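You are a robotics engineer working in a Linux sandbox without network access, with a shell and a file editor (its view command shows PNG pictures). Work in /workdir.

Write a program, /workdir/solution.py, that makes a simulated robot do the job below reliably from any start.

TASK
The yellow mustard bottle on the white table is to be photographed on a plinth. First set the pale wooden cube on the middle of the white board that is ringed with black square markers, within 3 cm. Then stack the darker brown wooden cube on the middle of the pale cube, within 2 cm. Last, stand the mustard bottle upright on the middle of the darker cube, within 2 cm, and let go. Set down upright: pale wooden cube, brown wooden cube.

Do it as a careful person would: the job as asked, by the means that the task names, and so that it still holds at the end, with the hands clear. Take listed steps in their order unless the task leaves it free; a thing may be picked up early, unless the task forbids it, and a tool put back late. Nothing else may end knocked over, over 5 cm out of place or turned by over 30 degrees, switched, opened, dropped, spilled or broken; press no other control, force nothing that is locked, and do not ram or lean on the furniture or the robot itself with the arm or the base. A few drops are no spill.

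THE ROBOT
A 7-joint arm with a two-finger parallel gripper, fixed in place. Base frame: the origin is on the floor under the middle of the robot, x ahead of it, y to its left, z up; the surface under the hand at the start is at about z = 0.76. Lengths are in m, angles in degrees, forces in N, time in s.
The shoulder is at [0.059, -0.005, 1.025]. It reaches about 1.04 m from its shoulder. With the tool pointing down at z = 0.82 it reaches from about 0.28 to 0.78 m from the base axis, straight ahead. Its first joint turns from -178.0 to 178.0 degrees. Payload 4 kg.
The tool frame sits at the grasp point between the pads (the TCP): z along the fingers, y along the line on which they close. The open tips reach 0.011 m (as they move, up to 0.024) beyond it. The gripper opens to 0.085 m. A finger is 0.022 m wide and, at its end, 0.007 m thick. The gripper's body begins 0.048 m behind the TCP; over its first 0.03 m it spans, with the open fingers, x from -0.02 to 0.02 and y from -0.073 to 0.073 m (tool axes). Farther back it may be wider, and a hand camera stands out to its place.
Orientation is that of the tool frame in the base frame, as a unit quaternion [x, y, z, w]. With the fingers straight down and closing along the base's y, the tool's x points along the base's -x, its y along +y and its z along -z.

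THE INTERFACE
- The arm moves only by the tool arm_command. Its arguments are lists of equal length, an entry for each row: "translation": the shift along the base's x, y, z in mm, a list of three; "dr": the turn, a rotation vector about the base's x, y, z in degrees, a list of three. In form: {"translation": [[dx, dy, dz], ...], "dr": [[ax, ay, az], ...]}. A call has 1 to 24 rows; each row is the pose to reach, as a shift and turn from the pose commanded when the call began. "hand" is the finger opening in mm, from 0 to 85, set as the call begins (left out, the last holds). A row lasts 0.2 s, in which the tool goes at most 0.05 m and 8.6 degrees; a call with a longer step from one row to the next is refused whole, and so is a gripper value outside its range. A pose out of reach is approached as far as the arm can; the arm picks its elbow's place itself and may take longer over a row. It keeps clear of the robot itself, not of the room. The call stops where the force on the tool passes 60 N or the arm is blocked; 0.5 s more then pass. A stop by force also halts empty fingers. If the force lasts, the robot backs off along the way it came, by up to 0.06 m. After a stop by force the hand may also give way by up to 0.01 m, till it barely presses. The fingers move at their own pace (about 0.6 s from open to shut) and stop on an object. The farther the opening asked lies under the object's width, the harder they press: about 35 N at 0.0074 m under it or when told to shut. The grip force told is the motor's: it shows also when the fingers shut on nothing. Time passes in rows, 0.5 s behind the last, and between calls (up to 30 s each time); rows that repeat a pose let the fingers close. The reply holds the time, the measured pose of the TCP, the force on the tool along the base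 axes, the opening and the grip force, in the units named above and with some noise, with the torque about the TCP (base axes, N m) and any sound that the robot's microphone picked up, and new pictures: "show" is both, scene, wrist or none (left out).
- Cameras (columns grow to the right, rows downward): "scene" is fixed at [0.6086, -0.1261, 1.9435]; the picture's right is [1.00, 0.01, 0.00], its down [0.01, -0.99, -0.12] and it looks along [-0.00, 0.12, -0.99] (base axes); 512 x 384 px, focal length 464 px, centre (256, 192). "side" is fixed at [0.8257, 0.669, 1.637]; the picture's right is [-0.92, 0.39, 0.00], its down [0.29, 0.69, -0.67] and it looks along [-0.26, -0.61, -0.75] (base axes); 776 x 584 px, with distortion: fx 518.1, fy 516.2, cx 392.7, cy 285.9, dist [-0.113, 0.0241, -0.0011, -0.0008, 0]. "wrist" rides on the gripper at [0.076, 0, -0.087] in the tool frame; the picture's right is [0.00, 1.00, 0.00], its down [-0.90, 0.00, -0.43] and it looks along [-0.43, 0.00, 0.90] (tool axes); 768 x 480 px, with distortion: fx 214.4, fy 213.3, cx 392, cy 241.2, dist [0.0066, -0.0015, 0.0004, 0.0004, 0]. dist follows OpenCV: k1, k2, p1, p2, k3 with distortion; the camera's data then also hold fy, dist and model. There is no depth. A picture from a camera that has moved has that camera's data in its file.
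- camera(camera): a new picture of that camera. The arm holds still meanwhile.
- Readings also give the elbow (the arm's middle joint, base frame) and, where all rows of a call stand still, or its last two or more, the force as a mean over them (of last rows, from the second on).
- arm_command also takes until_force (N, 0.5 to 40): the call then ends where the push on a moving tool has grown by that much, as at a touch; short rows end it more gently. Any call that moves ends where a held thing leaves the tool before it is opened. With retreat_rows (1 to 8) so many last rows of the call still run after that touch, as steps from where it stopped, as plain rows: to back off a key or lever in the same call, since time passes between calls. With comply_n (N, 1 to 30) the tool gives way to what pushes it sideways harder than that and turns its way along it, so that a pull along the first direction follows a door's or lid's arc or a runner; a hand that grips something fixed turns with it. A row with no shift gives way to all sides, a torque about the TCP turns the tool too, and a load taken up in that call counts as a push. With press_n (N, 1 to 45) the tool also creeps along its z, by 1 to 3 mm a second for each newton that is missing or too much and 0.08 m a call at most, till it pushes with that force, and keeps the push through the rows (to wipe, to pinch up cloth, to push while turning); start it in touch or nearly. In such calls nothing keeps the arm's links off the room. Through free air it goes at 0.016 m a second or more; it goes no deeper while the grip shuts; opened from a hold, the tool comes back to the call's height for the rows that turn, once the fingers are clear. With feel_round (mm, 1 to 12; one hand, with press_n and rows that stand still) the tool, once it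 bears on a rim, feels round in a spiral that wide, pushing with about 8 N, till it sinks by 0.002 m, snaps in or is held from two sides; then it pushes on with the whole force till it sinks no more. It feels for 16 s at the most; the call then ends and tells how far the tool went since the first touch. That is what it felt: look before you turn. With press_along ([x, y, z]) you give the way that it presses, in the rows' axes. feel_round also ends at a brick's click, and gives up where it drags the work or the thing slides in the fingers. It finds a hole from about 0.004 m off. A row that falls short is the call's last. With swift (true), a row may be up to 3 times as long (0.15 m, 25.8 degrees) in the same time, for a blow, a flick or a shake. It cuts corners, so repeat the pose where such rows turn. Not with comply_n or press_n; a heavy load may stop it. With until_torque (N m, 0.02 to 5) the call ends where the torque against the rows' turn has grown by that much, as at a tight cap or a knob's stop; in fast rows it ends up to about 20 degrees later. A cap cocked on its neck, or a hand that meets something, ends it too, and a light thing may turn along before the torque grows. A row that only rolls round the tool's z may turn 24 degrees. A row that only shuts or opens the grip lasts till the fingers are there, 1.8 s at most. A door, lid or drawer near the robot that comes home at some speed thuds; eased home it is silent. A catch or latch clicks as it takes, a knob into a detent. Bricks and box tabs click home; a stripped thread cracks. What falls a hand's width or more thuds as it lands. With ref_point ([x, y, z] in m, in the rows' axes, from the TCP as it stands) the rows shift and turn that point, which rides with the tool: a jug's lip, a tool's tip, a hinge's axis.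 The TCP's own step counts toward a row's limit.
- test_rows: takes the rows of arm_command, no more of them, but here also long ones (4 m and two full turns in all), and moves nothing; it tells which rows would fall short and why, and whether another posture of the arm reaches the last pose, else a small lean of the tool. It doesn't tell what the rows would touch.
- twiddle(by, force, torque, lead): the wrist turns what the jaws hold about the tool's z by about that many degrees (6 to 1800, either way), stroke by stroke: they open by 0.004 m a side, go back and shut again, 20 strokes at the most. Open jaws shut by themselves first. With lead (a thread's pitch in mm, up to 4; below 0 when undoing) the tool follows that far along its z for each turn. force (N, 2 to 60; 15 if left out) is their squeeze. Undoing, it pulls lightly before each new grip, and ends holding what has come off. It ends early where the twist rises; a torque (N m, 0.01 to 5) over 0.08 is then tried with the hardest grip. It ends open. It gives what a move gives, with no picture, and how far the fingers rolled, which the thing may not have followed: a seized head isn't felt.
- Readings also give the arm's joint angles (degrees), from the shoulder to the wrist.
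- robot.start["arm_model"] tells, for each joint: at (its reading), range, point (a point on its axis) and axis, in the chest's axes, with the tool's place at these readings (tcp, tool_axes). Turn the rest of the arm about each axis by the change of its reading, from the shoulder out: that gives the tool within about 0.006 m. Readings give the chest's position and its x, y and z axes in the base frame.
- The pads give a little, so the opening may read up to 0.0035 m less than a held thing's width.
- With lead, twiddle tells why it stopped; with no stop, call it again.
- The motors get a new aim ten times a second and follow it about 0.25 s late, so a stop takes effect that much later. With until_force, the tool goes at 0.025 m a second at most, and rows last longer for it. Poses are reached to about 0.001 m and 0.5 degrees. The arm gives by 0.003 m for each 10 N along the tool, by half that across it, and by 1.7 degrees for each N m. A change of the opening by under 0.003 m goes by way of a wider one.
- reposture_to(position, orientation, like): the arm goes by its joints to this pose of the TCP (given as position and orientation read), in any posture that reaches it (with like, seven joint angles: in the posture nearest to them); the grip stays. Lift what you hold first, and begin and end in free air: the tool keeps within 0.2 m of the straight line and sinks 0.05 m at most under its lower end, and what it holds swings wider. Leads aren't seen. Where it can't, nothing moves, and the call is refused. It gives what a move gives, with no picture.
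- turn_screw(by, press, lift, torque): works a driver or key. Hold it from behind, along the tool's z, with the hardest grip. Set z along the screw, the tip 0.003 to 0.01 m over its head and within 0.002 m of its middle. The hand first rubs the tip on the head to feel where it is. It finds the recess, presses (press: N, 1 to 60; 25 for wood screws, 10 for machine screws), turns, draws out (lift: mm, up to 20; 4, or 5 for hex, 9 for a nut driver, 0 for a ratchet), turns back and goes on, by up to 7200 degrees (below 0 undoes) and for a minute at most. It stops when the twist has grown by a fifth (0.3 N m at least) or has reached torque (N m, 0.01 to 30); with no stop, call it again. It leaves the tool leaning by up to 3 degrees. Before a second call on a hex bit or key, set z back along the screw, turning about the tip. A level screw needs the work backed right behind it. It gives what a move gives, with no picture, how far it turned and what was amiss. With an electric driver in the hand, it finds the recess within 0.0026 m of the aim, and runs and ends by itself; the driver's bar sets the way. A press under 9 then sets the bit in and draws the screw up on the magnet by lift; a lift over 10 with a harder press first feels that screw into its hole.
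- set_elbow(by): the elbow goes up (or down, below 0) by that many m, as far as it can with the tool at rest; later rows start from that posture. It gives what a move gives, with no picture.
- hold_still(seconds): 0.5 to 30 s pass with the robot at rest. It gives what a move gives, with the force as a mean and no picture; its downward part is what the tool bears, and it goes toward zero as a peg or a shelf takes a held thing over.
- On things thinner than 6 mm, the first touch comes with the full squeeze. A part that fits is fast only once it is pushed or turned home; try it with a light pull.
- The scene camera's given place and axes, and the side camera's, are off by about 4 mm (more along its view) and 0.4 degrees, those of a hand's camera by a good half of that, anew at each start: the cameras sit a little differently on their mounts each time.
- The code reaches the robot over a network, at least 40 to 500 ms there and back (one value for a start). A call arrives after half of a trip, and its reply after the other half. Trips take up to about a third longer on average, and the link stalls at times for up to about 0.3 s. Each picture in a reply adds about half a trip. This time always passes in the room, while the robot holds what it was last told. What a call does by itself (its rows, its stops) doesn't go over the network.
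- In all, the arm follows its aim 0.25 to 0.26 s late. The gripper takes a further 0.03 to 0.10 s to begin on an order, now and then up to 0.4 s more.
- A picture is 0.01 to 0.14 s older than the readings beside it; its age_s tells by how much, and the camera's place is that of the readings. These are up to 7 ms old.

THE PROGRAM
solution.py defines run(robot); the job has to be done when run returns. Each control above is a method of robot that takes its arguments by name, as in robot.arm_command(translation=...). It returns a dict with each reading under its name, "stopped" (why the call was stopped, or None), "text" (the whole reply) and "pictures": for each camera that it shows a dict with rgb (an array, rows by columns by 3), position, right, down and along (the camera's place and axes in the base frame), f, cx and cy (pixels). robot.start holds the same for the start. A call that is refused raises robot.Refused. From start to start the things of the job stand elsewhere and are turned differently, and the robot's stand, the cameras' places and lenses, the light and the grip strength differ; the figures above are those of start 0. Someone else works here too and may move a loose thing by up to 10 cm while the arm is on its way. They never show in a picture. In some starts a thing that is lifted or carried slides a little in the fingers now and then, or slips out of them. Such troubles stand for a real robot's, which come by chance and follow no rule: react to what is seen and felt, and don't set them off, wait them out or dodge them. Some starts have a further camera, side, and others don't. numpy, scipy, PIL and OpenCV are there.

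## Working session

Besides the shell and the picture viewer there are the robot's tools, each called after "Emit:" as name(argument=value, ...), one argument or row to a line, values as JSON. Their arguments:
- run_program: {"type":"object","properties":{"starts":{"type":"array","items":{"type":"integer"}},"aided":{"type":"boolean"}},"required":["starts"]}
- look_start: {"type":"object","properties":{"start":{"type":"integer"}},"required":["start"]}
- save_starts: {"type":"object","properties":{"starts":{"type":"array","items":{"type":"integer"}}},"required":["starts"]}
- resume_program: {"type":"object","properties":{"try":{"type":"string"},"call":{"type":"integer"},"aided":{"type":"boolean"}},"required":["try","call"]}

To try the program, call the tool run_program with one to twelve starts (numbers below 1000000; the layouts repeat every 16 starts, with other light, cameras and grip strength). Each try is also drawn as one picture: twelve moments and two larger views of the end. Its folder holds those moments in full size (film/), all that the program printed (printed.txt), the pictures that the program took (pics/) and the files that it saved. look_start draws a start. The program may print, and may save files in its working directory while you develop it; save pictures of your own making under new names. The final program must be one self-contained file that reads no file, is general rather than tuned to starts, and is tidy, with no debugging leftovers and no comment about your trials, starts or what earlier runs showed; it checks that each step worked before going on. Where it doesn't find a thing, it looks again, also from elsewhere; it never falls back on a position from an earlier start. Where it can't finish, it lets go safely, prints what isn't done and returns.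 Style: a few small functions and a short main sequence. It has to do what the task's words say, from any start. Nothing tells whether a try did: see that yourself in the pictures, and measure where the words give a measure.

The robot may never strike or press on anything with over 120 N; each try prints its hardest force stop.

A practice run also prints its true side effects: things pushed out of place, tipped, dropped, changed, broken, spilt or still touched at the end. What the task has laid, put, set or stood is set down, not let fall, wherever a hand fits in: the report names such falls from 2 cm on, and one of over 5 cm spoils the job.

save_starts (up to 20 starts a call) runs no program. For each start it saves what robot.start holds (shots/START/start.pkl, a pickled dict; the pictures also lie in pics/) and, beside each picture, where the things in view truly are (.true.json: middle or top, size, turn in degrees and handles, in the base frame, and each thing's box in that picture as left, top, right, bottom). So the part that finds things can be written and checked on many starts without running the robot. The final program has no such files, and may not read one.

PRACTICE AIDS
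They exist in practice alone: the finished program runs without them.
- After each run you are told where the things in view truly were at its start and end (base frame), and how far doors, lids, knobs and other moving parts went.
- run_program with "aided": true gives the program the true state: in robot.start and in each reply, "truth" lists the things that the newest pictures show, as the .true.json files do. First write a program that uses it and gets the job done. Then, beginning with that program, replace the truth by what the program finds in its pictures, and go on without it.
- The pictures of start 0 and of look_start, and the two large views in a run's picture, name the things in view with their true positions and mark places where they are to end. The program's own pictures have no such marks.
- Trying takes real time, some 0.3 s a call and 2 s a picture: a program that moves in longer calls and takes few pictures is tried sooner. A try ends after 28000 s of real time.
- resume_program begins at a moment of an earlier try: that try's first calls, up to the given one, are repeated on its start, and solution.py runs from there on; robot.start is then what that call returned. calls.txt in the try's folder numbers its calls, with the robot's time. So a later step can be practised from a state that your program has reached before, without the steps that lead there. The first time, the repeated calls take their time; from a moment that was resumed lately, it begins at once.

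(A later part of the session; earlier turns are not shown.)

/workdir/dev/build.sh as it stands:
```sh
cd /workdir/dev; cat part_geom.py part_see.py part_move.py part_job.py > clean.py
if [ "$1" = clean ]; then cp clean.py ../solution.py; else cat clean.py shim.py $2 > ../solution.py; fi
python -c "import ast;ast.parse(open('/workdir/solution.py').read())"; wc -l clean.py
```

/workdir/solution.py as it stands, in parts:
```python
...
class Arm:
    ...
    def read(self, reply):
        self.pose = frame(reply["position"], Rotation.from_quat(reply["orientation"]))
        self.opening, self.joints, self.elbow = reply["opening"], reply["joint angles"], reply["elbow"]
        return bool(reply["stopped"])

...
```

Emit:
run_program(
  starts=[818,822,825,829],
  aided=true,
)

```text
start 818: the program ran to its end; ended at 584 s after 309 calls; force stops 0; side effects: none; picture: runs/031_start818/film.png
truly, at the start (base frame, m): pale wooden cube middle [0.372, 0.274, 0.792], turned -64.0 degrees; marker board top [0.845, -0.011, 0.763], turned -2.0 degrees; dark wooden cube middle [0.535, -0.179, 0.79], turned 84.0 degrees; mustard bottle middle [0.782, 0.147, 0.843], turned 0.0 degrees; soup can middle [0.48, 0.3, 0.811], turned 0.0 degrees; nozzle cap middle [0.782, 0.147, 0.932], turned 0.0 degrees
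truly, at the end (base frame, m): pale wooden cube middle [0.86, -0.009, 0.795], turned -101.0 degrees; marker board top [0.845, -0.011, 0.763], turned -2.0 degrees; dark wooden cube middle [0.87, -0.007, 0.857], turned 72.0 degrees; mustard bottle middle [0.869, -0.012, 0.967], turned 2.0 degrees; nozzle cap middle [0.869, -0.012, 1.056], turned 2.0 degrees; soup can middle [0.48, 0.3, 0.811], turned 0.0 degrees
The pale cube slipped out of the fingers.
The pale cube slipped out of the fingers.
HARNESS put dark cube gap 0.012
HARNESS put bottle gap 0.011
The bottle stands on the two cubes in the middle of the board.

start 822: the program ran to its end; ended at 648 s after 399 calls; force stops 0; side effects: none; picture: runs/031_start822/film.png
truly, at the start (base frame, m): pale wooden cube middle [0.429, 0.048, 0.792], turned 32.0 degrees; marker board top [0.834, -0.111, 0.763], turned -2.0 degrees; dark wooden cube middle [0.497, -0.467, 0.79], turned -141.0 degrees; mustard bottle middle [0.612, 0.277, 0.84], turned 0.0 degrees; nozzle cap middle [0.612, 0.277, 0.929], turned 0.0 degrees; soup can middle [0.47, 0.2, 0.811], turned 0.0 degrees
truly, at the end (base frame, m): pale wooden cube middle [0.841, -0.103, 0.795], turned 77.0 degrees; marker board top [0.834, -0.111, 0.763], turned -2.0 degrees; dark wooden cube middle [0.838, -0.109, 0.857], turned -95.0 degrees; mustard bottle middle [0.837, -0.108, 0.967], turned -8.0 degrees; nozzle cap middle [0.837, -0.108, 1.056], turned -8.0 degrees; soup can middle [0.47, 0.2, 0.811], turned 0.0 degrees
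truly, parts that move: scale power button slides from 0 (shut) to 2 (open) mm: -0 at the start, -0 to -0 on the way, -0 at the end
The pale cube slipped out of the fingers.
HARNESS put dark cube gap 0.012
HARNESS put bottle gap 0.011
The bottle stands on the two cubes in the middle of the board.

start 825: the program ran to its end; ended at 424 s after 226 calls; force stops 0; side effects: none; picture: runs/031_start825/film.png
truly, at the start (base frame, m): pale wooden cube middle [0.246, 0.395, 0.792], turned -88.0 degrees; marker board top [0.554, 0.584, 0.763], turned 43.0 degrees; dark wooden cube middle [0.297, 0.222, 0.79], turned -175.0 degrees; mustard bottle middle [0.483, 0.728, 0.843], turned 45.0 degrees
truly, at the end (base frame, m): pale wooden cube middle [0.565, 0.58, 0.795], turned -126.0 degrees; marker board top [0.555, 0.584, 0.763], turned 43.0 degrees; dark wooden cube middle [0.571, 0.576, 0.857], turned 55.0 degrees; mustard bottle middle [0.575, 0.58, 0.967], turned 48.0 degrees; nozzle cap middle [0.575, 0.58, 1.056], turned 48.0 degrees
HARNESS put dark cube gap 0.013
HARNESS put bottle gap 0.013
The bottle stands on the two cubes in the middle of the board.

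start 829: the program ran to its end; ended at 557 s after 327 calls; force stops 0; side effects: none; picture: runs/031_start829/film.png
truly, at the start (base frame, m): pale wooden cube middle [0.311, 0.537, 0.792], turned 58.0 degrees; marker board top [0.675, 0.588, 0.763], turned 43.0 degrees; dark wooden cube middle [0.506, 0.194, 0.79], turned -133.0 degrees; mustard bottle middle [0.416, 0.732, 0.843], turned 45.0 degrees; soup can middle [0.197, 0.55, 0.811], turned 45.0 degrees
truly, at the end (base frame, m): pale wooden cube middle [0.677, 0.6, 0.795], turned 39.0 degrees; marker board top [0.675, 0.588, 0.763], turned 43.0 degrees; dark wooden cube middle [0.677, 0.595, 0.857], turned -136.0 degrees; mustard bottle middle [0.675, 0.596, 0.967], turned 46.0 degrees; nozzle cap middle [0.675, 0.596, 1.056], turned 46.0 degrees; soup can middle [0.197, 0.55, 0.811], turned 45.0 degrees
The pale cube was not where I reached for it.
HARNESS put dark cube gap 0.012
HARNESS put bottle gap 0.014
The bottle stands on the two cubes in the middle of the board.
```

```bash
cd /workdir && sh dev/build.sh clean && cp solution.py dev/final_v5.py && grep -c "truth\|open(\|pickle\|HARNESS" solution.py; awk 'length>120' solution.py | wc -l; md5sum solution.py; diff dev/final_v4.py solution.py | grep -c '^[<>]'; grep -n "gripped\|VARIANTS\|cramped" solution.py
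```

```text
877 clean.py
0
0
01d546cb18a4aa3311c94524351f166d  solution.py
32
```

Emit:
run_program(
  starts=[900,901,902,903,904,905,906,907,908,909,910,911],
  aided=false,
)

```text
start 900: the program ran to its end; ended at 339 s after 209 calls; force stops 0; side effects: none; picture: runs/032_start900/film.png
truly, at the start (base frame, m): pale wooden cube middle [0.31, -0.027, 0.792], turned 16.0 degrees; marker board top [0.83, -0.111, 0.763], turned -2.0 degrees; dark wooden cube middle [0.339, -0.167, 0.79], turned 128.0 degrees; mustard bottle middle [0.688, 0.213, 0.843], turned 0.0 degrees
truly, at the end (base frame, m): pale wooden cube middle [0.832, -0.111, 0.795], turned -98.0 degrees; marker board top [0.83, -0.111, 0.763], turned -2.0 degrees; dark wooden cube middle [0.836, -0.111, 0.857], turned 82.0 degrees; mustard bottle middle [0.835, -0.109, 0.967], turned -9.0 degrees; nozzle cap middle [0.835, -0.109, 1.056], turned -9.0 degrees; soup can middle [0.466, 0.2, 0.811], turned 0.0 degrees
The dark cube slipped out of the fingers.
The dark cube slipped out of the fingers.
The dark cube slipped out of the fingers.
The bottle stands on the two cubes in the middle of the board.

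start 901: the program ran to its end; ended at 208 s after 116 calls; force stops 0; side effects: none; picture: runs/032_start901/film.png
truly, at the start (base frame, m): pale wooden cube middle [0.351, 0.072, 0.792], turned -156.0 degrees; marker board top [0.755, -0.099, 0.763], turned -2.0 degrees; dark wooden cube middle [0.448, -0.016, 0.79], turned -57.0 degrees; mustard bottle middle [0.721, 0.082, 0.843], turned 0.0 degrees; soup can middle [0.39, 0.212, 0.811], turned 0.0 degrees
truly, at the end (base frame, m): pale wooden cube middle [0.755, -0.1, 0.795], turned 82.0 degrees; marker board top [0.755, -0.099, 0.763], turned -2.0 degrees; dark wooden cube middle [0.757, -0.101, 0.857], turned -8.0 degrees; mustard bottle middle [0.758, -0.102, 0.967], turned -10.0 degrees; nozzle cap middle [0.758, -0.102, 1.056], turned -10.0 degrees; marker board middle [0.755, -0.099, 0.761], turned -2.0 degrees; soup can middle [0.39, 0.212, 0.811], turned 0.0 degrees
The bottle stands on the two cubes in the middle of the board.

start 902: the program ran to its end; ended at 334 s after 193 calls; force stops 0; side effects: none; picture: runs/032_start902/film.png
truly, at the start (base frame, m): pale wooden cube middle [0.429, 0.048, 0.792], turned 32.0 degrees; marker board top [0.834, -0.111, 0.763], turned -2.0 degrees; dark wooden cube middle [0.497, -0.467, 0.79], turned -141.0 degrees; mustard bottle middle [0.612, 0.277, 0.84], turned 0.0 degrees; soup can middle [0.47, 0.2, 0.811], turned 0.0 degrees
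truly, at the end (base frame, m): pale wooden cube middle [0.835, -0.109, 0.795], turned 172.0 degrees; marker board top [0.834, -0.111, 0.763], turned -2.0 degrees; dark wooden cube middle [0.838, -0.105, 0.857], turned -98.0 degrees; mustard bottle middle [0.836, -0.108, 0.967], turned -10.0 degrees; nozzle cap middle [0.836, -0.108, 1.056], turned -10.0 degrees; soup can middle [0.47, 0.2, 0.811], turned 0.0 degrees
truly, parts that move: scale power button slides from 0 (shut) to 2 (open) mm: -0 at the start, -0 to -0 on the way, -0 at the end
The dark cube slipped out of the fingers.
The dark cube slipped out of the fingers.
The bottle stands on the two cubes in the middle of the board.

start 903: the program ran to its end; ended at 237 s after 123 calls; force stops 0; side effects: none; picture: runs/032_start903/film.png
truly, at the start (base frame, m): pale wooden cube middle [0.25, 0.25, 0.792], turned -100.0 degrees; marker board top [0.61, 0.528, 0.763], turned 43.0 degrees; dark wooden cube middle [0.5, 0.085, 0.79], turned 117.0 degrees; mustard bottle middle [0.515, 0.631, 0.843], turned 45.0 degrees; soup can middle [0.132, 0.491, 0.811], turned 45.0 degrees
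truly, at the end (base frame, m): pale wooden cube middle [0.61, 0.531, 0.795], turned -46.0 degrees; marker board top [0.61, 0.528, 0.763], turned 43.0 degrees; dark wooden cube middle [0.61, 0.534, 0.857], turned -136.0 degrees; mustard bottle middle [0.613, 0.535, 0.967], turned 45.0 degrees; nozzle cap middle [0.613, 0.535, 1.056], turned 45.0 degrees; soup can middle [0.132, 0.491, 0.811], turned 45.0 degrees
The bottle stands on the two cubes in the middle of the board.

start 904: the program ran to its end; ended at 425 s after 300 calls; force stops 0; side effects: none; picture: runs/032_start904/film.png
truly, at the start (base frame, m): pale wooden cube middle [0.073, 0.639, 0.792], turned 171.0 degrees; marker board top [0.443, 0.696, 0.763], turned 43.0 degrees; dark wooden cube middle [0.373, 0.222, 0.79], turned -21.0 degrees; mustard bottle middle [0.301, 0.754, 0.843], turned 45.0 degrees; soup can middle [-0.036, 0.658, 0.811], turned 45.0 degrees
truly, at the end (base frame, m): pale wooden cube middle [0.445, 0.697, 0.795], turned 152.0 degrees; marker board top [0.443, 0.696, 0.763], turned 43.0 degrees; dark wooden cube middle [0.447, 0.699, 0.857], turned -29.0 degrees; mustard bottle middle [0.448, 0.701, 0.967], turned 62.0 degrees; nozzle cap middle [0.448, 0.701, 1.056], turned 62.0 degrees
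The pale cube slipped out of the fingers.
The dark cube slipped out of the fingers.
The dark cube slipped out of the fingers.
The dark cube slipped out of the fingers.
The dark cube slipped out of the fingers.
The bottle stands on the two cubes in the middle of the board.

start 905: the program ran to its end; ended at 226 s after 130 calls; force stops 0; side effects: none; picture: runs/032_start905/film.png
truly, at the start (base frame, m): pale wooden cube middle [0.246, 0.395, 0.792], turned -88.0 degrees; marker board top [0.554, 0.584, 0.763], turned 43.0 degrees; dark wooden cube middle [0.297, 0.222, 0.79], turned -175.0 degrees; mustard bottle middle [0.483, 0.728, 0.843], turned 45.0 degrees; soup can middle [0.076, 0.547, 0.811], turned 45.0 degrees; nozzle cap middle [0.483, 0.728, 0.932], turned 45.0 degrees
truly, at the end (base frame, m): pale wooden cube middle [0.558, 0.583, 0.795], turned -131.0 degrees; marker board top [0.555, 0.584, 0.763], turned 43.0 degrees; dark wooden cube middle [0.558, 0.585, 0.857], turned -41.0 degrees; mustard bottle middle [0.558, 0.584, 0.967], turned 49.0 degrees; nozzle cap middle [0.558, 0.584, 1.056], turned 49.0 degrees
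The bottle stands on the two cubes in the middle of the board.

start 906: the program ran to its end; ended at 301 s after 188 calls; force stops 0; side effects: none; picture: runs/032_start906/film.png
truly, at the start (base frame, m): pale wooden cube middle [0.265, 0.269, 0.792], turned -133.0 degrees; marker board top [0.664, 0.474, 0.763], turned 43.0 degrees; dark wooden cube middle [0.582, -0.012, 0.79], turned -44.0 degrees; mustard bottle middle [0.51, 0.75, 0.843], turned 45.0 degrees; soup can middle [0.186, 0.436, 0.811], turned 45.0 degrees
truly, at the end (base frame, m): pale wooden cube middle [0.668, 0.473, 0.795], turned 128.0 degrees; marker board top [0.664, 0.474, 0.763], turned 43.0 degrees; dark wooden cube middle [0.668, 0.476, 0.857], turned 38.0 degrees; mustard bottle middle [0.67, 0.474, 0.967], turned 34.0 degrees; nozzle cap middle [0.67, 0.474, 1.056], turned 34.0 degrees; soup can middle [0.186, 0.436, 0.811], turned 45.0 degrees
truly, parts that move: scale power button slides from 0 (shut) to 2 (open) mm: -0 at the start, -0 to -0 on the way, -0 at the end; kitchen scale tare button slides from 0 (shut) to 2 (open) mm: -0 at the start, -0 to -0 on the way, -0 at the end
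The pale cube slipped out of the fingers.
The bottle stands on the two cubes in the middle of the board.

start 907: the program ran to its end; ended at 216 s after 120 calls; force stops 0; side effects: none; picture: runs/032_start907/film.png
truly, at the start (base frame, m): pale wooden cube middle [0.043, 0.569, 0.792], turned -159.0 degrees; marker board top [0.41, 0.728, 0.763], turned 43.0 degrees; dark wooden cube middle [0.47, 0.255, 0.79], turned -153.0 degrees; mustard bottle middle [0.269, 0.725, 0.843], turned 45.0 degrees; nozzle cap middle [0.269, 0.725, 0.932], turned 45.0 degrees
truly, at the end (base frame, m): pale wooden cube middle [0.413, 0.73, 0.795], turned 154.0 degrees; marker board top [0.41, 0.728, 0.763], turned 43.0 degrees; dark wooden cube middle [0.413, 0.733, 0.857], turned -115.0 degrees; mustard bottle middle [0.412, 0.733, 0.967], turned 64.0 degrees; nozzle cap middle [0.412, 0.733, 1.056], turned 64.0 degrees
The bottle stands on the two cubes in the middle of the board.

start 908: the program ran to its end; ended at 225 s after 136 calls; force stops 0; side effects: none; picture: runs/032_start908/film.png
truly, at the start (base frame, m): pale wooden cube middle [0.464, 0.236, 0.792], turned 66.0 degrees; marker board top [0.707, 0.431, 0.763], turned 43.0 degrees; dark wooden cube middle [0.602, 0.067, 0.79], turned 75.0 degrees; mustard bottle middle [0.367, 0.496, 0.843], turned 45.0 degrees; nozzle cap middle [0.367, 0.496, 0.932], turned 45.0 degrees; soup can middle [0.228, 0.394, 0.811], turned 45.0 degrees
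truly, at the end (base frame, m): pale wooden cube middle [0.708, 0.43, 0.795], turned 124.0 degrees; marker board top [0.707, 0.431, 0.763], turned 43.0 degrees; dark wooden cube middle [0.709, 0.432, 0.857], turned 124.0 degrees; mustard bottle middle [0.708, 0.432, 0.967], turned 34.0 degrees; nozzle cap middle [0.708, 0.432, 1.056], turned 34.0 degrees; soup can middle [0.228, 0.394, 0.811], turned 45.0 degrees
The pale cube was not where I reached for it.
The bottle stands on the two cubes in the middle of the board.

start 909: the program ran to its end; ended at 227 s after 130 calls; force stops 0; side effects: none; picture: runs/032_start909/film.png
truly, at the start (base frame, m): pale wooden cube middle [0.311, 0.537, 0.792], turned 58.0 degrees; marker board top [0.675, 0.588, 0.763], turned 43.0 degrees; dark wooden cube middle [0.506, 0.194, 0.79], turned -133.0 degrees; mustard bottle middle [0.416, 0.732, 0.843], turned 45.0 degrees; soup can middle [0.197, 0.55, 0.811], turned 45.0 degrees; nozzle cap middle [0.416, 0.732, 0.932], turned 45.0 degrees
truly, at the end (base frame, m): pale wooden cube middle [0.677, 0.587, 0.795], turned -46.0 degrees; marker board top [0.675, 0.588, 0.763], turned 43.0 degrees; dark wooden cube middle [0.679, 0.589, 0.857], turned -137.0 degrees; mustard bottle middle [0.679, 0.588, 0.967], turned 43.0 degrees; nozzle cap middle [0.679, 0.588, 1.056], turned 43.0 degrees; soup can middle [0.197, 0.55, 0.811], turned 45.0 degrees
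The bottle stands on the two cubes in the middle of the board.

start 910: the program ran to its end; ended at 243 s after 130 calls; force stops 0; side effects: none; picture: runs/032_start910/film.png
truly, at the start (base frame, m): pale wooden cube middle [0.278, 0.097, 0.792], turned 115.0 degrees; marker board top [0.847, -0.011, 0.763], turned -2.0 degrees; dark wooden cube middle [0.516, -0.054, 0.79], turned -147.0 degrees; mustard bottle middle [0.694, 0.081, 0.843], turned 0.0 degrees; soup can middle [0.483, 0.3, 0.811], turned 0.0 degrees
truly, at the end (base frame, m): pale wooden cube middle [0.849, -0.01, 0.795], turned -91.0 degrees; marker board top [0.847, -0.011, 0.763], turned -2.0 degrees; dark wooden cube middle [0.852, -0.008, 0.857], turned 179.0 degrees; mustard bottle middle [0.853, -0.007, 0.967], turned 0.0 degrees; nozzle cap middle [0.853, -0.007, 1.056], turned 0.0 degrees; soup can middle [0.483, 0.3, 0.811], turned 0.0 degrees
The bottle stands on the two cubes in the middle of the board.

start 911: the program ran to its end; ended at 236 s after 139 calls; force stops 0; side effects: none; picture: runs/032_start911/film.png
truly, at the start (base frame, m): pale wooden cube middle [0.366, 0.261, 0.792], turned -145.0 degrees; marker board top [0.518, 0.62, 0.763], turned 43.0 degrees; dark wooden cube middle [0.505, 0.16, 0.79], turned 180.0 degrees; mustard bottle middle [0.318, 0.561, 0.843], turned 45.0 degrees
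truly, at the end (base frame, m): pale wooden cube middle [0.52, 0.62, 0.795], turned -127.0 degrees; marker board top [0.518, 0.62, 0.763], turned 43.0 degrees; dark wooden cube middle [0.52, 0.623, 0.857], turned -126.0 degrees; mustard bottle middle [0.521, 0.626, 0.967], turned 53.0 degrees; nozzle cap middle [0.521, 0.626, 1.056], turned 53.0 degrees
The pale cube was not where I reached for it.
The bottle stands on the two cubes in the middle of the board.
```

Emit:
run_program(
  starts=[912,913,914,915,916,917,918,919,920,921,922,923],
  aided=false,
)

```text
start 912: the program ran to its end; ended at 232 s after 117 calls; force stops 0; side effects: none; picture: runs/033_start912/film.png
truly, at the start (base frame, m): pale wooden cube middle [0.455, 0.167, 0.792], turned -118.0 degrees; marker board top [0.869, -0.011, 0.763], turned -2.0 degrees; dark wooden cube middle [0.449, -0.262, 0.79], turned -98.0 degrees; mustard bottle middle [0.814, 0.178, 0.843], turned 0.0 degrees; soup can middle [0.504, 0.3, 0.811], turned 0.0 degrees; nozzle cap middle [0.814, 0.178, 0.932], turned 0.0 degrees
truly, at the end (base frame, m): pale wooden cube middle [0.87, -0.014, 0.795], turned 179.0 degrees; marker board top [0.869, -0.011, 0.763], turned -2.0 degrees; dark wooden cube middle [0.872, -0.014, 0.857], turned -91.0 degrees; mustard bottle middle [0.87, -0.014, 0.967], turned -1.0 degrees; nozzle cap middle [0.87, -0.014, 1.056], turned -1.0 degrees; soup can middle [0.504, 0.3, 0.811], turned 0.0 degrees
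The bottle stands on the two cubes in the middle of the board.

start 913: the program ran to its end; ended at 199 s after 131 calls; force stops 0; side effects: none; picture: runs/033_start913/film.png
truly, at the start (base frame, m): pale wooden cube middle [0.354, 0.167, 0.792], turned 167.0 degrees; marker board top [0.728, 0.411, 0.763], turned 43.0 degrees; dark wooden cube middle [0.656, -0.069, 0.79], turned 67.0 degrees; mustard bottle middle [0.527, 0.641, 0.843], turned 45.0 degrees; soup can middle [0.25, 0.373, 0.811], turned 45.0 degrees
truly, at the end (base frame, m): pale wooden cube middle [0.727, 0.413, 0.795], turned -58.0 degrees; marker board top [0.728, 0.411, 0.763], turned 43.0 degrees; dark wooden cube middle [0.728, 0.416, 0.857], turned 122.0 degrees; mustard bottle middle [0.73, 0.417, 0.967], turned 32.0 degrees; nozzle cap middle [0.73, 0.417, 1.056], turned 32.0 degrees; soup can middle [0.25, 0.373, 0.811], turned 45.0 degrees
truly, parts that move: scale power button slides from 0 (shut) to 2 (open) mm: -0 at the start, -0 to -0 on the way, -0 at the end
The bottle stands on the two cubes in the middle of the board.

start 914: the program ran to its end; ended at 181 s after 113 calls; force stops 0; side effects: none; picture: runs/033_start914/film.png
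truly, at the start (base frame, m): pale wooden cube middle [0.372, 0.274, 0.792], turned -64.0 degrees; marker board top [0.845, -0.011, 0.763], turned -2.0 degrees; dark wooden cube middle [0.535, -0.179, 0.79], turned 84.0 degrees; mustard bottle middle [0.782, 0.147, 0.843], turned 0.0 degrees
truly, at the end (base frame, m): pale wooden cube middle [0.846, -0.012, 0.795], turned -91.0 degrees; marker board top [0.845, -0.011, 0.763], turned -2.0 degrees; dark wooden cube middle [0.849, -0.011, 0.857], turned 89.0 degrees; mustard bottle middle [0.847, -0.011, 0.967], turned -1.0 degrees; nozzle cap middle [0.847, -0.011, 1.056], turned -1.0 degrees; soup can middle [0.48, 0.3, 0.811], turned 0.0 degrees
The bottle stands on the two cubes in the middle of the board.

start 915: the program ran to its end; ended at 238 s after 139 calls; force stops 0; side effects: none; picture: runs/033_start915/film.png
truly, at the start (base frame, m): pale wooden cube middle [0.299, 0.279, 0.792], turned 118.0 degrees; marker board top [0.237, 0.755, 0.763], turned 88.0 degrees; dark wooden cube middle [0.351, 0.456, 0.79], turned 142.0 degrees; mustard bottle middle [0.036, 0.835, 0.843], turned 90.0 degrees
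truly, at the end (base frame, m): pale wooden cube middle [0.235, 0.758, 0.795], turned 76.0 degrees; marker board top [0.237, 0.755, 0.763], turned 88.0 degrees; dark wooden cube middle [0.233, 0.761, 0.857], turned 167.0 degrees; mustard bottle middle [0.232, 0.77, 0.967], turned 77.0 degrees; nozzle cap middle [0.232, 0.77, 1.056], turned 77.0 degrees; soup can middle [-0.075, 0.39, 0.811], turned 90.0 degrees
The bottle stands on the two cubes in the middle of the board.

start 916: the program ran to its end; ended at 244 s after 132 calls; force stops 0; side effects: none; picture: runs/033_start916/film.png
truly, at the start (base frame, m): pale wooden cube middle [0.31, -0.027, 0.792], turned 16.0 degrees; marker board top [0.83, -0.111, 0.763], turned -2.0 degrees; dark wooden cube middle [0.339, -0.167, 0.79], turned 128.0 degrees; mustard bottle middle [0.688, 0.213, 0.843], turned 0.0 degrees; soup can middle [0.466, 0.2, 0.811], turned 0.0 degrees; nozzle cap middle [0.688, 0.213, 0.932], turned 0.0 degrees
truly, at the end (base frame, m): pale wooden cube middle [0.832, -0.112, 0.795], turned -98.0 degrees; marker board top [0.83, -0.111, 0.763], turned -2.0 degrees; dark wooden cube middle [0.835, -0.112, 0.857], turned 82.0 degrees; mustard bottle middle [0.834, -0.113, 0.967], turned -9.0 degrees; nozzle cap middle [0.834, -0.113, 1.056], turned -9.0 degrees; soup can middle [0.466, 0.2, 0.811], turned 0.0 degrees
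The bottle stands on the two cubes in the middle of the board.

start 917: the program ran to its end; ended at 227 s after 114 calls; force stops 0; side effects: none; picture: runs/033_start917/film.png
truly, at the start (base frame, m): pale wooden cube middle [0.351, 0.072, 0.792], turned -156.0 degrees; marker board top [0.755, -0.099, 0.763], turned -2.0 degrees; dark wooden cube middle [0.448, -0.016, 0.79], turned -57.0 degrees; mustard bottle middle [0.721, 0.082, 0.843], turned 0.0 degrees; nozzle cap middle [0.721, 0.082, 0.932], turned 0.0 degrees; soup can middle [0.39, 0.212, 0.811], turned 0.0 degrees; marker board middle [0.755, -0.099, 0.761], turned -2.0 degrees
truly, at the end (base frame, m): pale wooden cube middle [0.755, -0.096, 0.795], turned 82.0 degrees; marker board top [0.755, -0.099, 0.763], turned -2.0 degrees; dark wooden cube middle [0.758, -0.096, 0.857], turned -8.0 degrees; mustard bottle middle [0.757, -0.094, 0.967], turned -7.0 degrees; nozzle cap middle [0.757, -0.094, 1.056], turned -7.0 degrees; soup can middle [0.39, 0.212, 0.811], turned 0.0 degrees; marker board middle [0.755, -0.099, 0.761], turned -2.0 degrees
The bottle stands on the two cubes in the middle of the board.

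start 918: the program ran to its end; ended at 218 s after 129 calls; force stops 0; side effects: none; picture: runs/033_start918/film.png
truly, at the start (base frame, m): pale wooden cube middle [0.429, 0.048, 0.792], turned 32.0 degrees; marker board top [0.834, -0.111, 0.763], turned -2.0 degrees; dark wooden cube middle [0.497, -0.467, 0.79], turned -141.0 degrees; mustard bottle middle [0.612, 0.277, 0.84], turned 0.0 degrees; soup can middle [0.47, 0.2, 0.811], turned 0.0 degrees; nozzle cap middle [0.612, 0.277, 0.929], turned 0.0 degrees
truly, at the end (base frame, m): pale wooden cube middle [0.837, -0.111, 0.795], turned 82.0 degrees; marker board top [0.834, -0.111, 0.763], turned -2.0 degrees; dark wooden cube middle [0.838, -0.11, 0.857], turned -99.0 degrees; mustard bottle middle [0.841, -0.109, 0.967], turned -9.0 degrees; nozzle cap middle [0.841, -0.109, 1.056], turned -9.0 degrees; soup can middle [0.47, 0.2, 0.811], turned 0.0 degrees
truly, parts that move: scale power button slides from 0 (shut) to 2 (open) mm: -0 at the start, -0 to -0 on the way, -0 at the end
The bottle stands on the two cubes in the middle of the board.

start 919: the program ran to its end; ended at 230 s after 127 calls; force stops 0; side effects: none; picture: runs/033_start919/film.png
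truly, at the start (base frame, m): pale wooden cube middle [0.25, 0.25, 0.792], turned -100.0 degrees; marker board top [0.61, 0.528, 0.763], turned 43.0 degrees; dark wooden cube middle [0.5, 0.085, 0.79], turned 117.0 degrees; mustard bottle middle [0.515, 0.631, 0.843], turned 45.0 degrees; soup can middle [0.132, 0.491, 0.811], turned 45.0 degrees
truly, at the end (base frame, m): pale wooden cube middle [0.61, 0.528, 0.795], turned -136.0 degrees; marker board top [0.61, 0.528, 0.763], turned 43.0 degrees; dark wooden cube middle [0.611, 0.53, 0.857], turned 134.0 degrees; mustard bottle middle [0.615, 0.529, 0.967], turned 43.0 degrees; nozzle cap middle [0.615, 0.529, 1.056], turned 43.0 degrees; soup can middle [0.132, 0.491, 0.811], turned 45.0 degrees
The bottle stands on the two cubes in the middle of the board.

start 920: the program ran to its end; ended at 348 s after 226 calls; force stops 0; side effects: none; picture: runs/033_start920/film.png
truly, at the start (base frame, m): pale wooden cube middle [0.073, 0.639, 0.792], turned 171.0 degrees; marker board top [0.443, 0.696, 0.763], turned 43.0 degrees; dark wooden cube middle [0.373, 0.222, 0.79], turned -21.0 degrees; mustard bottle middle [0.301, 0.754, 0.843], turned 45.0 degrees
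truly, at the end (base frame, m): pale wooden cube middle [0.443, 0.696, 0.795], turned 61.0 degrees; marker board top [0.443, 0.696, 0.763], turned 43.0 degrees; dark wooden cube middle [0.442, 0.697, 0.857], turned 61.0 degrees; mustard bottle middle [0.443, 0.698, 0.967], turned 61.0 degrees; nozzle cap middle [0.443, 0.698, 1.056], turned 61.0 degrees
The pale cube slipped out of the fingers.
The dark cube slipped out of the fingers.
The dark cube slipped out of the fingers.
The bottle stands on the two cubes in the middle of the board.

start 921: the program ran to its end; ended at 318 s after 180 calls; force stops 0; side effects: none; picture: runs/033_start921/film.png
truly, at the start (base frame, m): pale wooden cube middle [0.246, 0.395, 0.792], turned -88.0 degrees; marker board top [0.554, 0.584, 0.763], turned 43.0 degrees; dark wooden cube middle [0.297, 0.222, 0.79], turned -175.0 degrees; mustard bottle middle [0.483, 0.728, 0.843], turned 45.0 degrees; soup can middle [0.076, 0.547, 0.811], turned 45.0 degrees
truly, at the end (base frame, m): pale wooden cube middle [0.555, 0.584, 0.795], turned -130.0 degrees; marker board top [0.554, 0.584, 0.763], turned 43.0 degrees; dark wooden cube middle [0.553, 0.586, 0.857], turned -40.0 degrees; mustard bottle middle [0.553, 0.588, 0.967], turned 53.0 degrees; nozzle cap middle [0.553, 0.588, 1.056], turned 53.0 degrees
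The dark cube slipped out of the fingers.
The bottle stands on the two cubes in the middle of the board.

start 922: the program ran to its end; ended at 233 s after 133 calls; force stops 0; side effects: none; picture: runs/033_start922/film.png
truly, at the start (base frame, m): pale wooden cube middle [0.265, 0.269, 0.792], turned -133.0 degrees; marker board top [0.664, 0.474, 0.763], turned 43.0 degrees; dark wooden cube middle [0.582, -0.012, 0.79], turned -44.0 degrees; mustard bottle middle [0.51, 0.75, 0.843], turned 45.0 degrees
truly, at the end (base frame, m): pale wooden cube middle [0.663, 0.476, 0.795], turned 128.0 degrees; marker board top [0.664, 0.474, 0.763], turned 43.0 degrees; dark wooden cube middle [0.664, 0.478, 0.857], turned -52.0 degrees; mustard bottle middle [0.667, 0.477, 0.967], turned 39.0 degrees; nozzle cap middle [0.667, 0.477, 1.056], turned 39.0 degrees; soup can middle [0.186, 0.436, 0.811], turned 45.0 degrees
truly, parts that move: scale power button slides from 0 (shut) to 2 (open) mm: -0 at the start, -0 to -0 on the way, -0 at the end; kitchen scale tare button slides from 0 (shut) to 2 (open) mm: -0 at the start, -0 to -0 on the way, -0 at the end
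The bottle stands on the two cubes in the middle of the board.

start 923: the program ran to its end; ended at 222 s after 145 calls; force stops 0; side effects: none; picture: runs/033_start923/film.png
truly, at the start (base frame, m): pale wooden cube middle [0.043, 0.569, 0.792], turned -159.0 degrees; marker board top [0.41, 0.728, 0.763], turned 43.0 degrees; dark wooden cube middle [0.47, 0.255, 0.79], turned -153.0 degrees; mustard bottle middle [0.269, 0.725, 0.843], turned 45.0 degrees; soup can middle [-0.068, 0.69, 0.811], turned 45.0 degrees; nozzle cap middle [0.269, 0.725, 0.932], turned 45.0 degrees
truly, at the end (base frame, m): pale wooden cube middle [0.413, 0.731, 0.795], turned 169.0 degrees; marker board top [0.41, 0.728, 0.763], turned 43.0 degrees; dark wooden cube middle [0.413, 0.733, 0.857], turned -116.0 degrees; mustard bottle middle [0.413, 0.735, 0.967], turned 65.0 degrees; nozzle cap middle [0.413, 0.736, 1.056], turned 65.0 degrees
The dark cube was not where I reached for it.
The bottle stands on the two cubes in the middle of the board.
```

```bash
cd /workdir && md5sum solution.py dev/final_v5.py && wc -l solution.py && python3 -c "import ast;ast.parse(open('solution.py').read());print('parses')" && grep -nE "truth|open\(|pickle|imread|imwrite|np\.load" solution.py || echo "no truth or file use"
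```

```text
01d546cb18a4aa3311c94524351f166d  solution.py
01d546cb18a4aa3311c94524351f166d  dev/final_v5.py
877 solution.py
parses
no truth or file use
```

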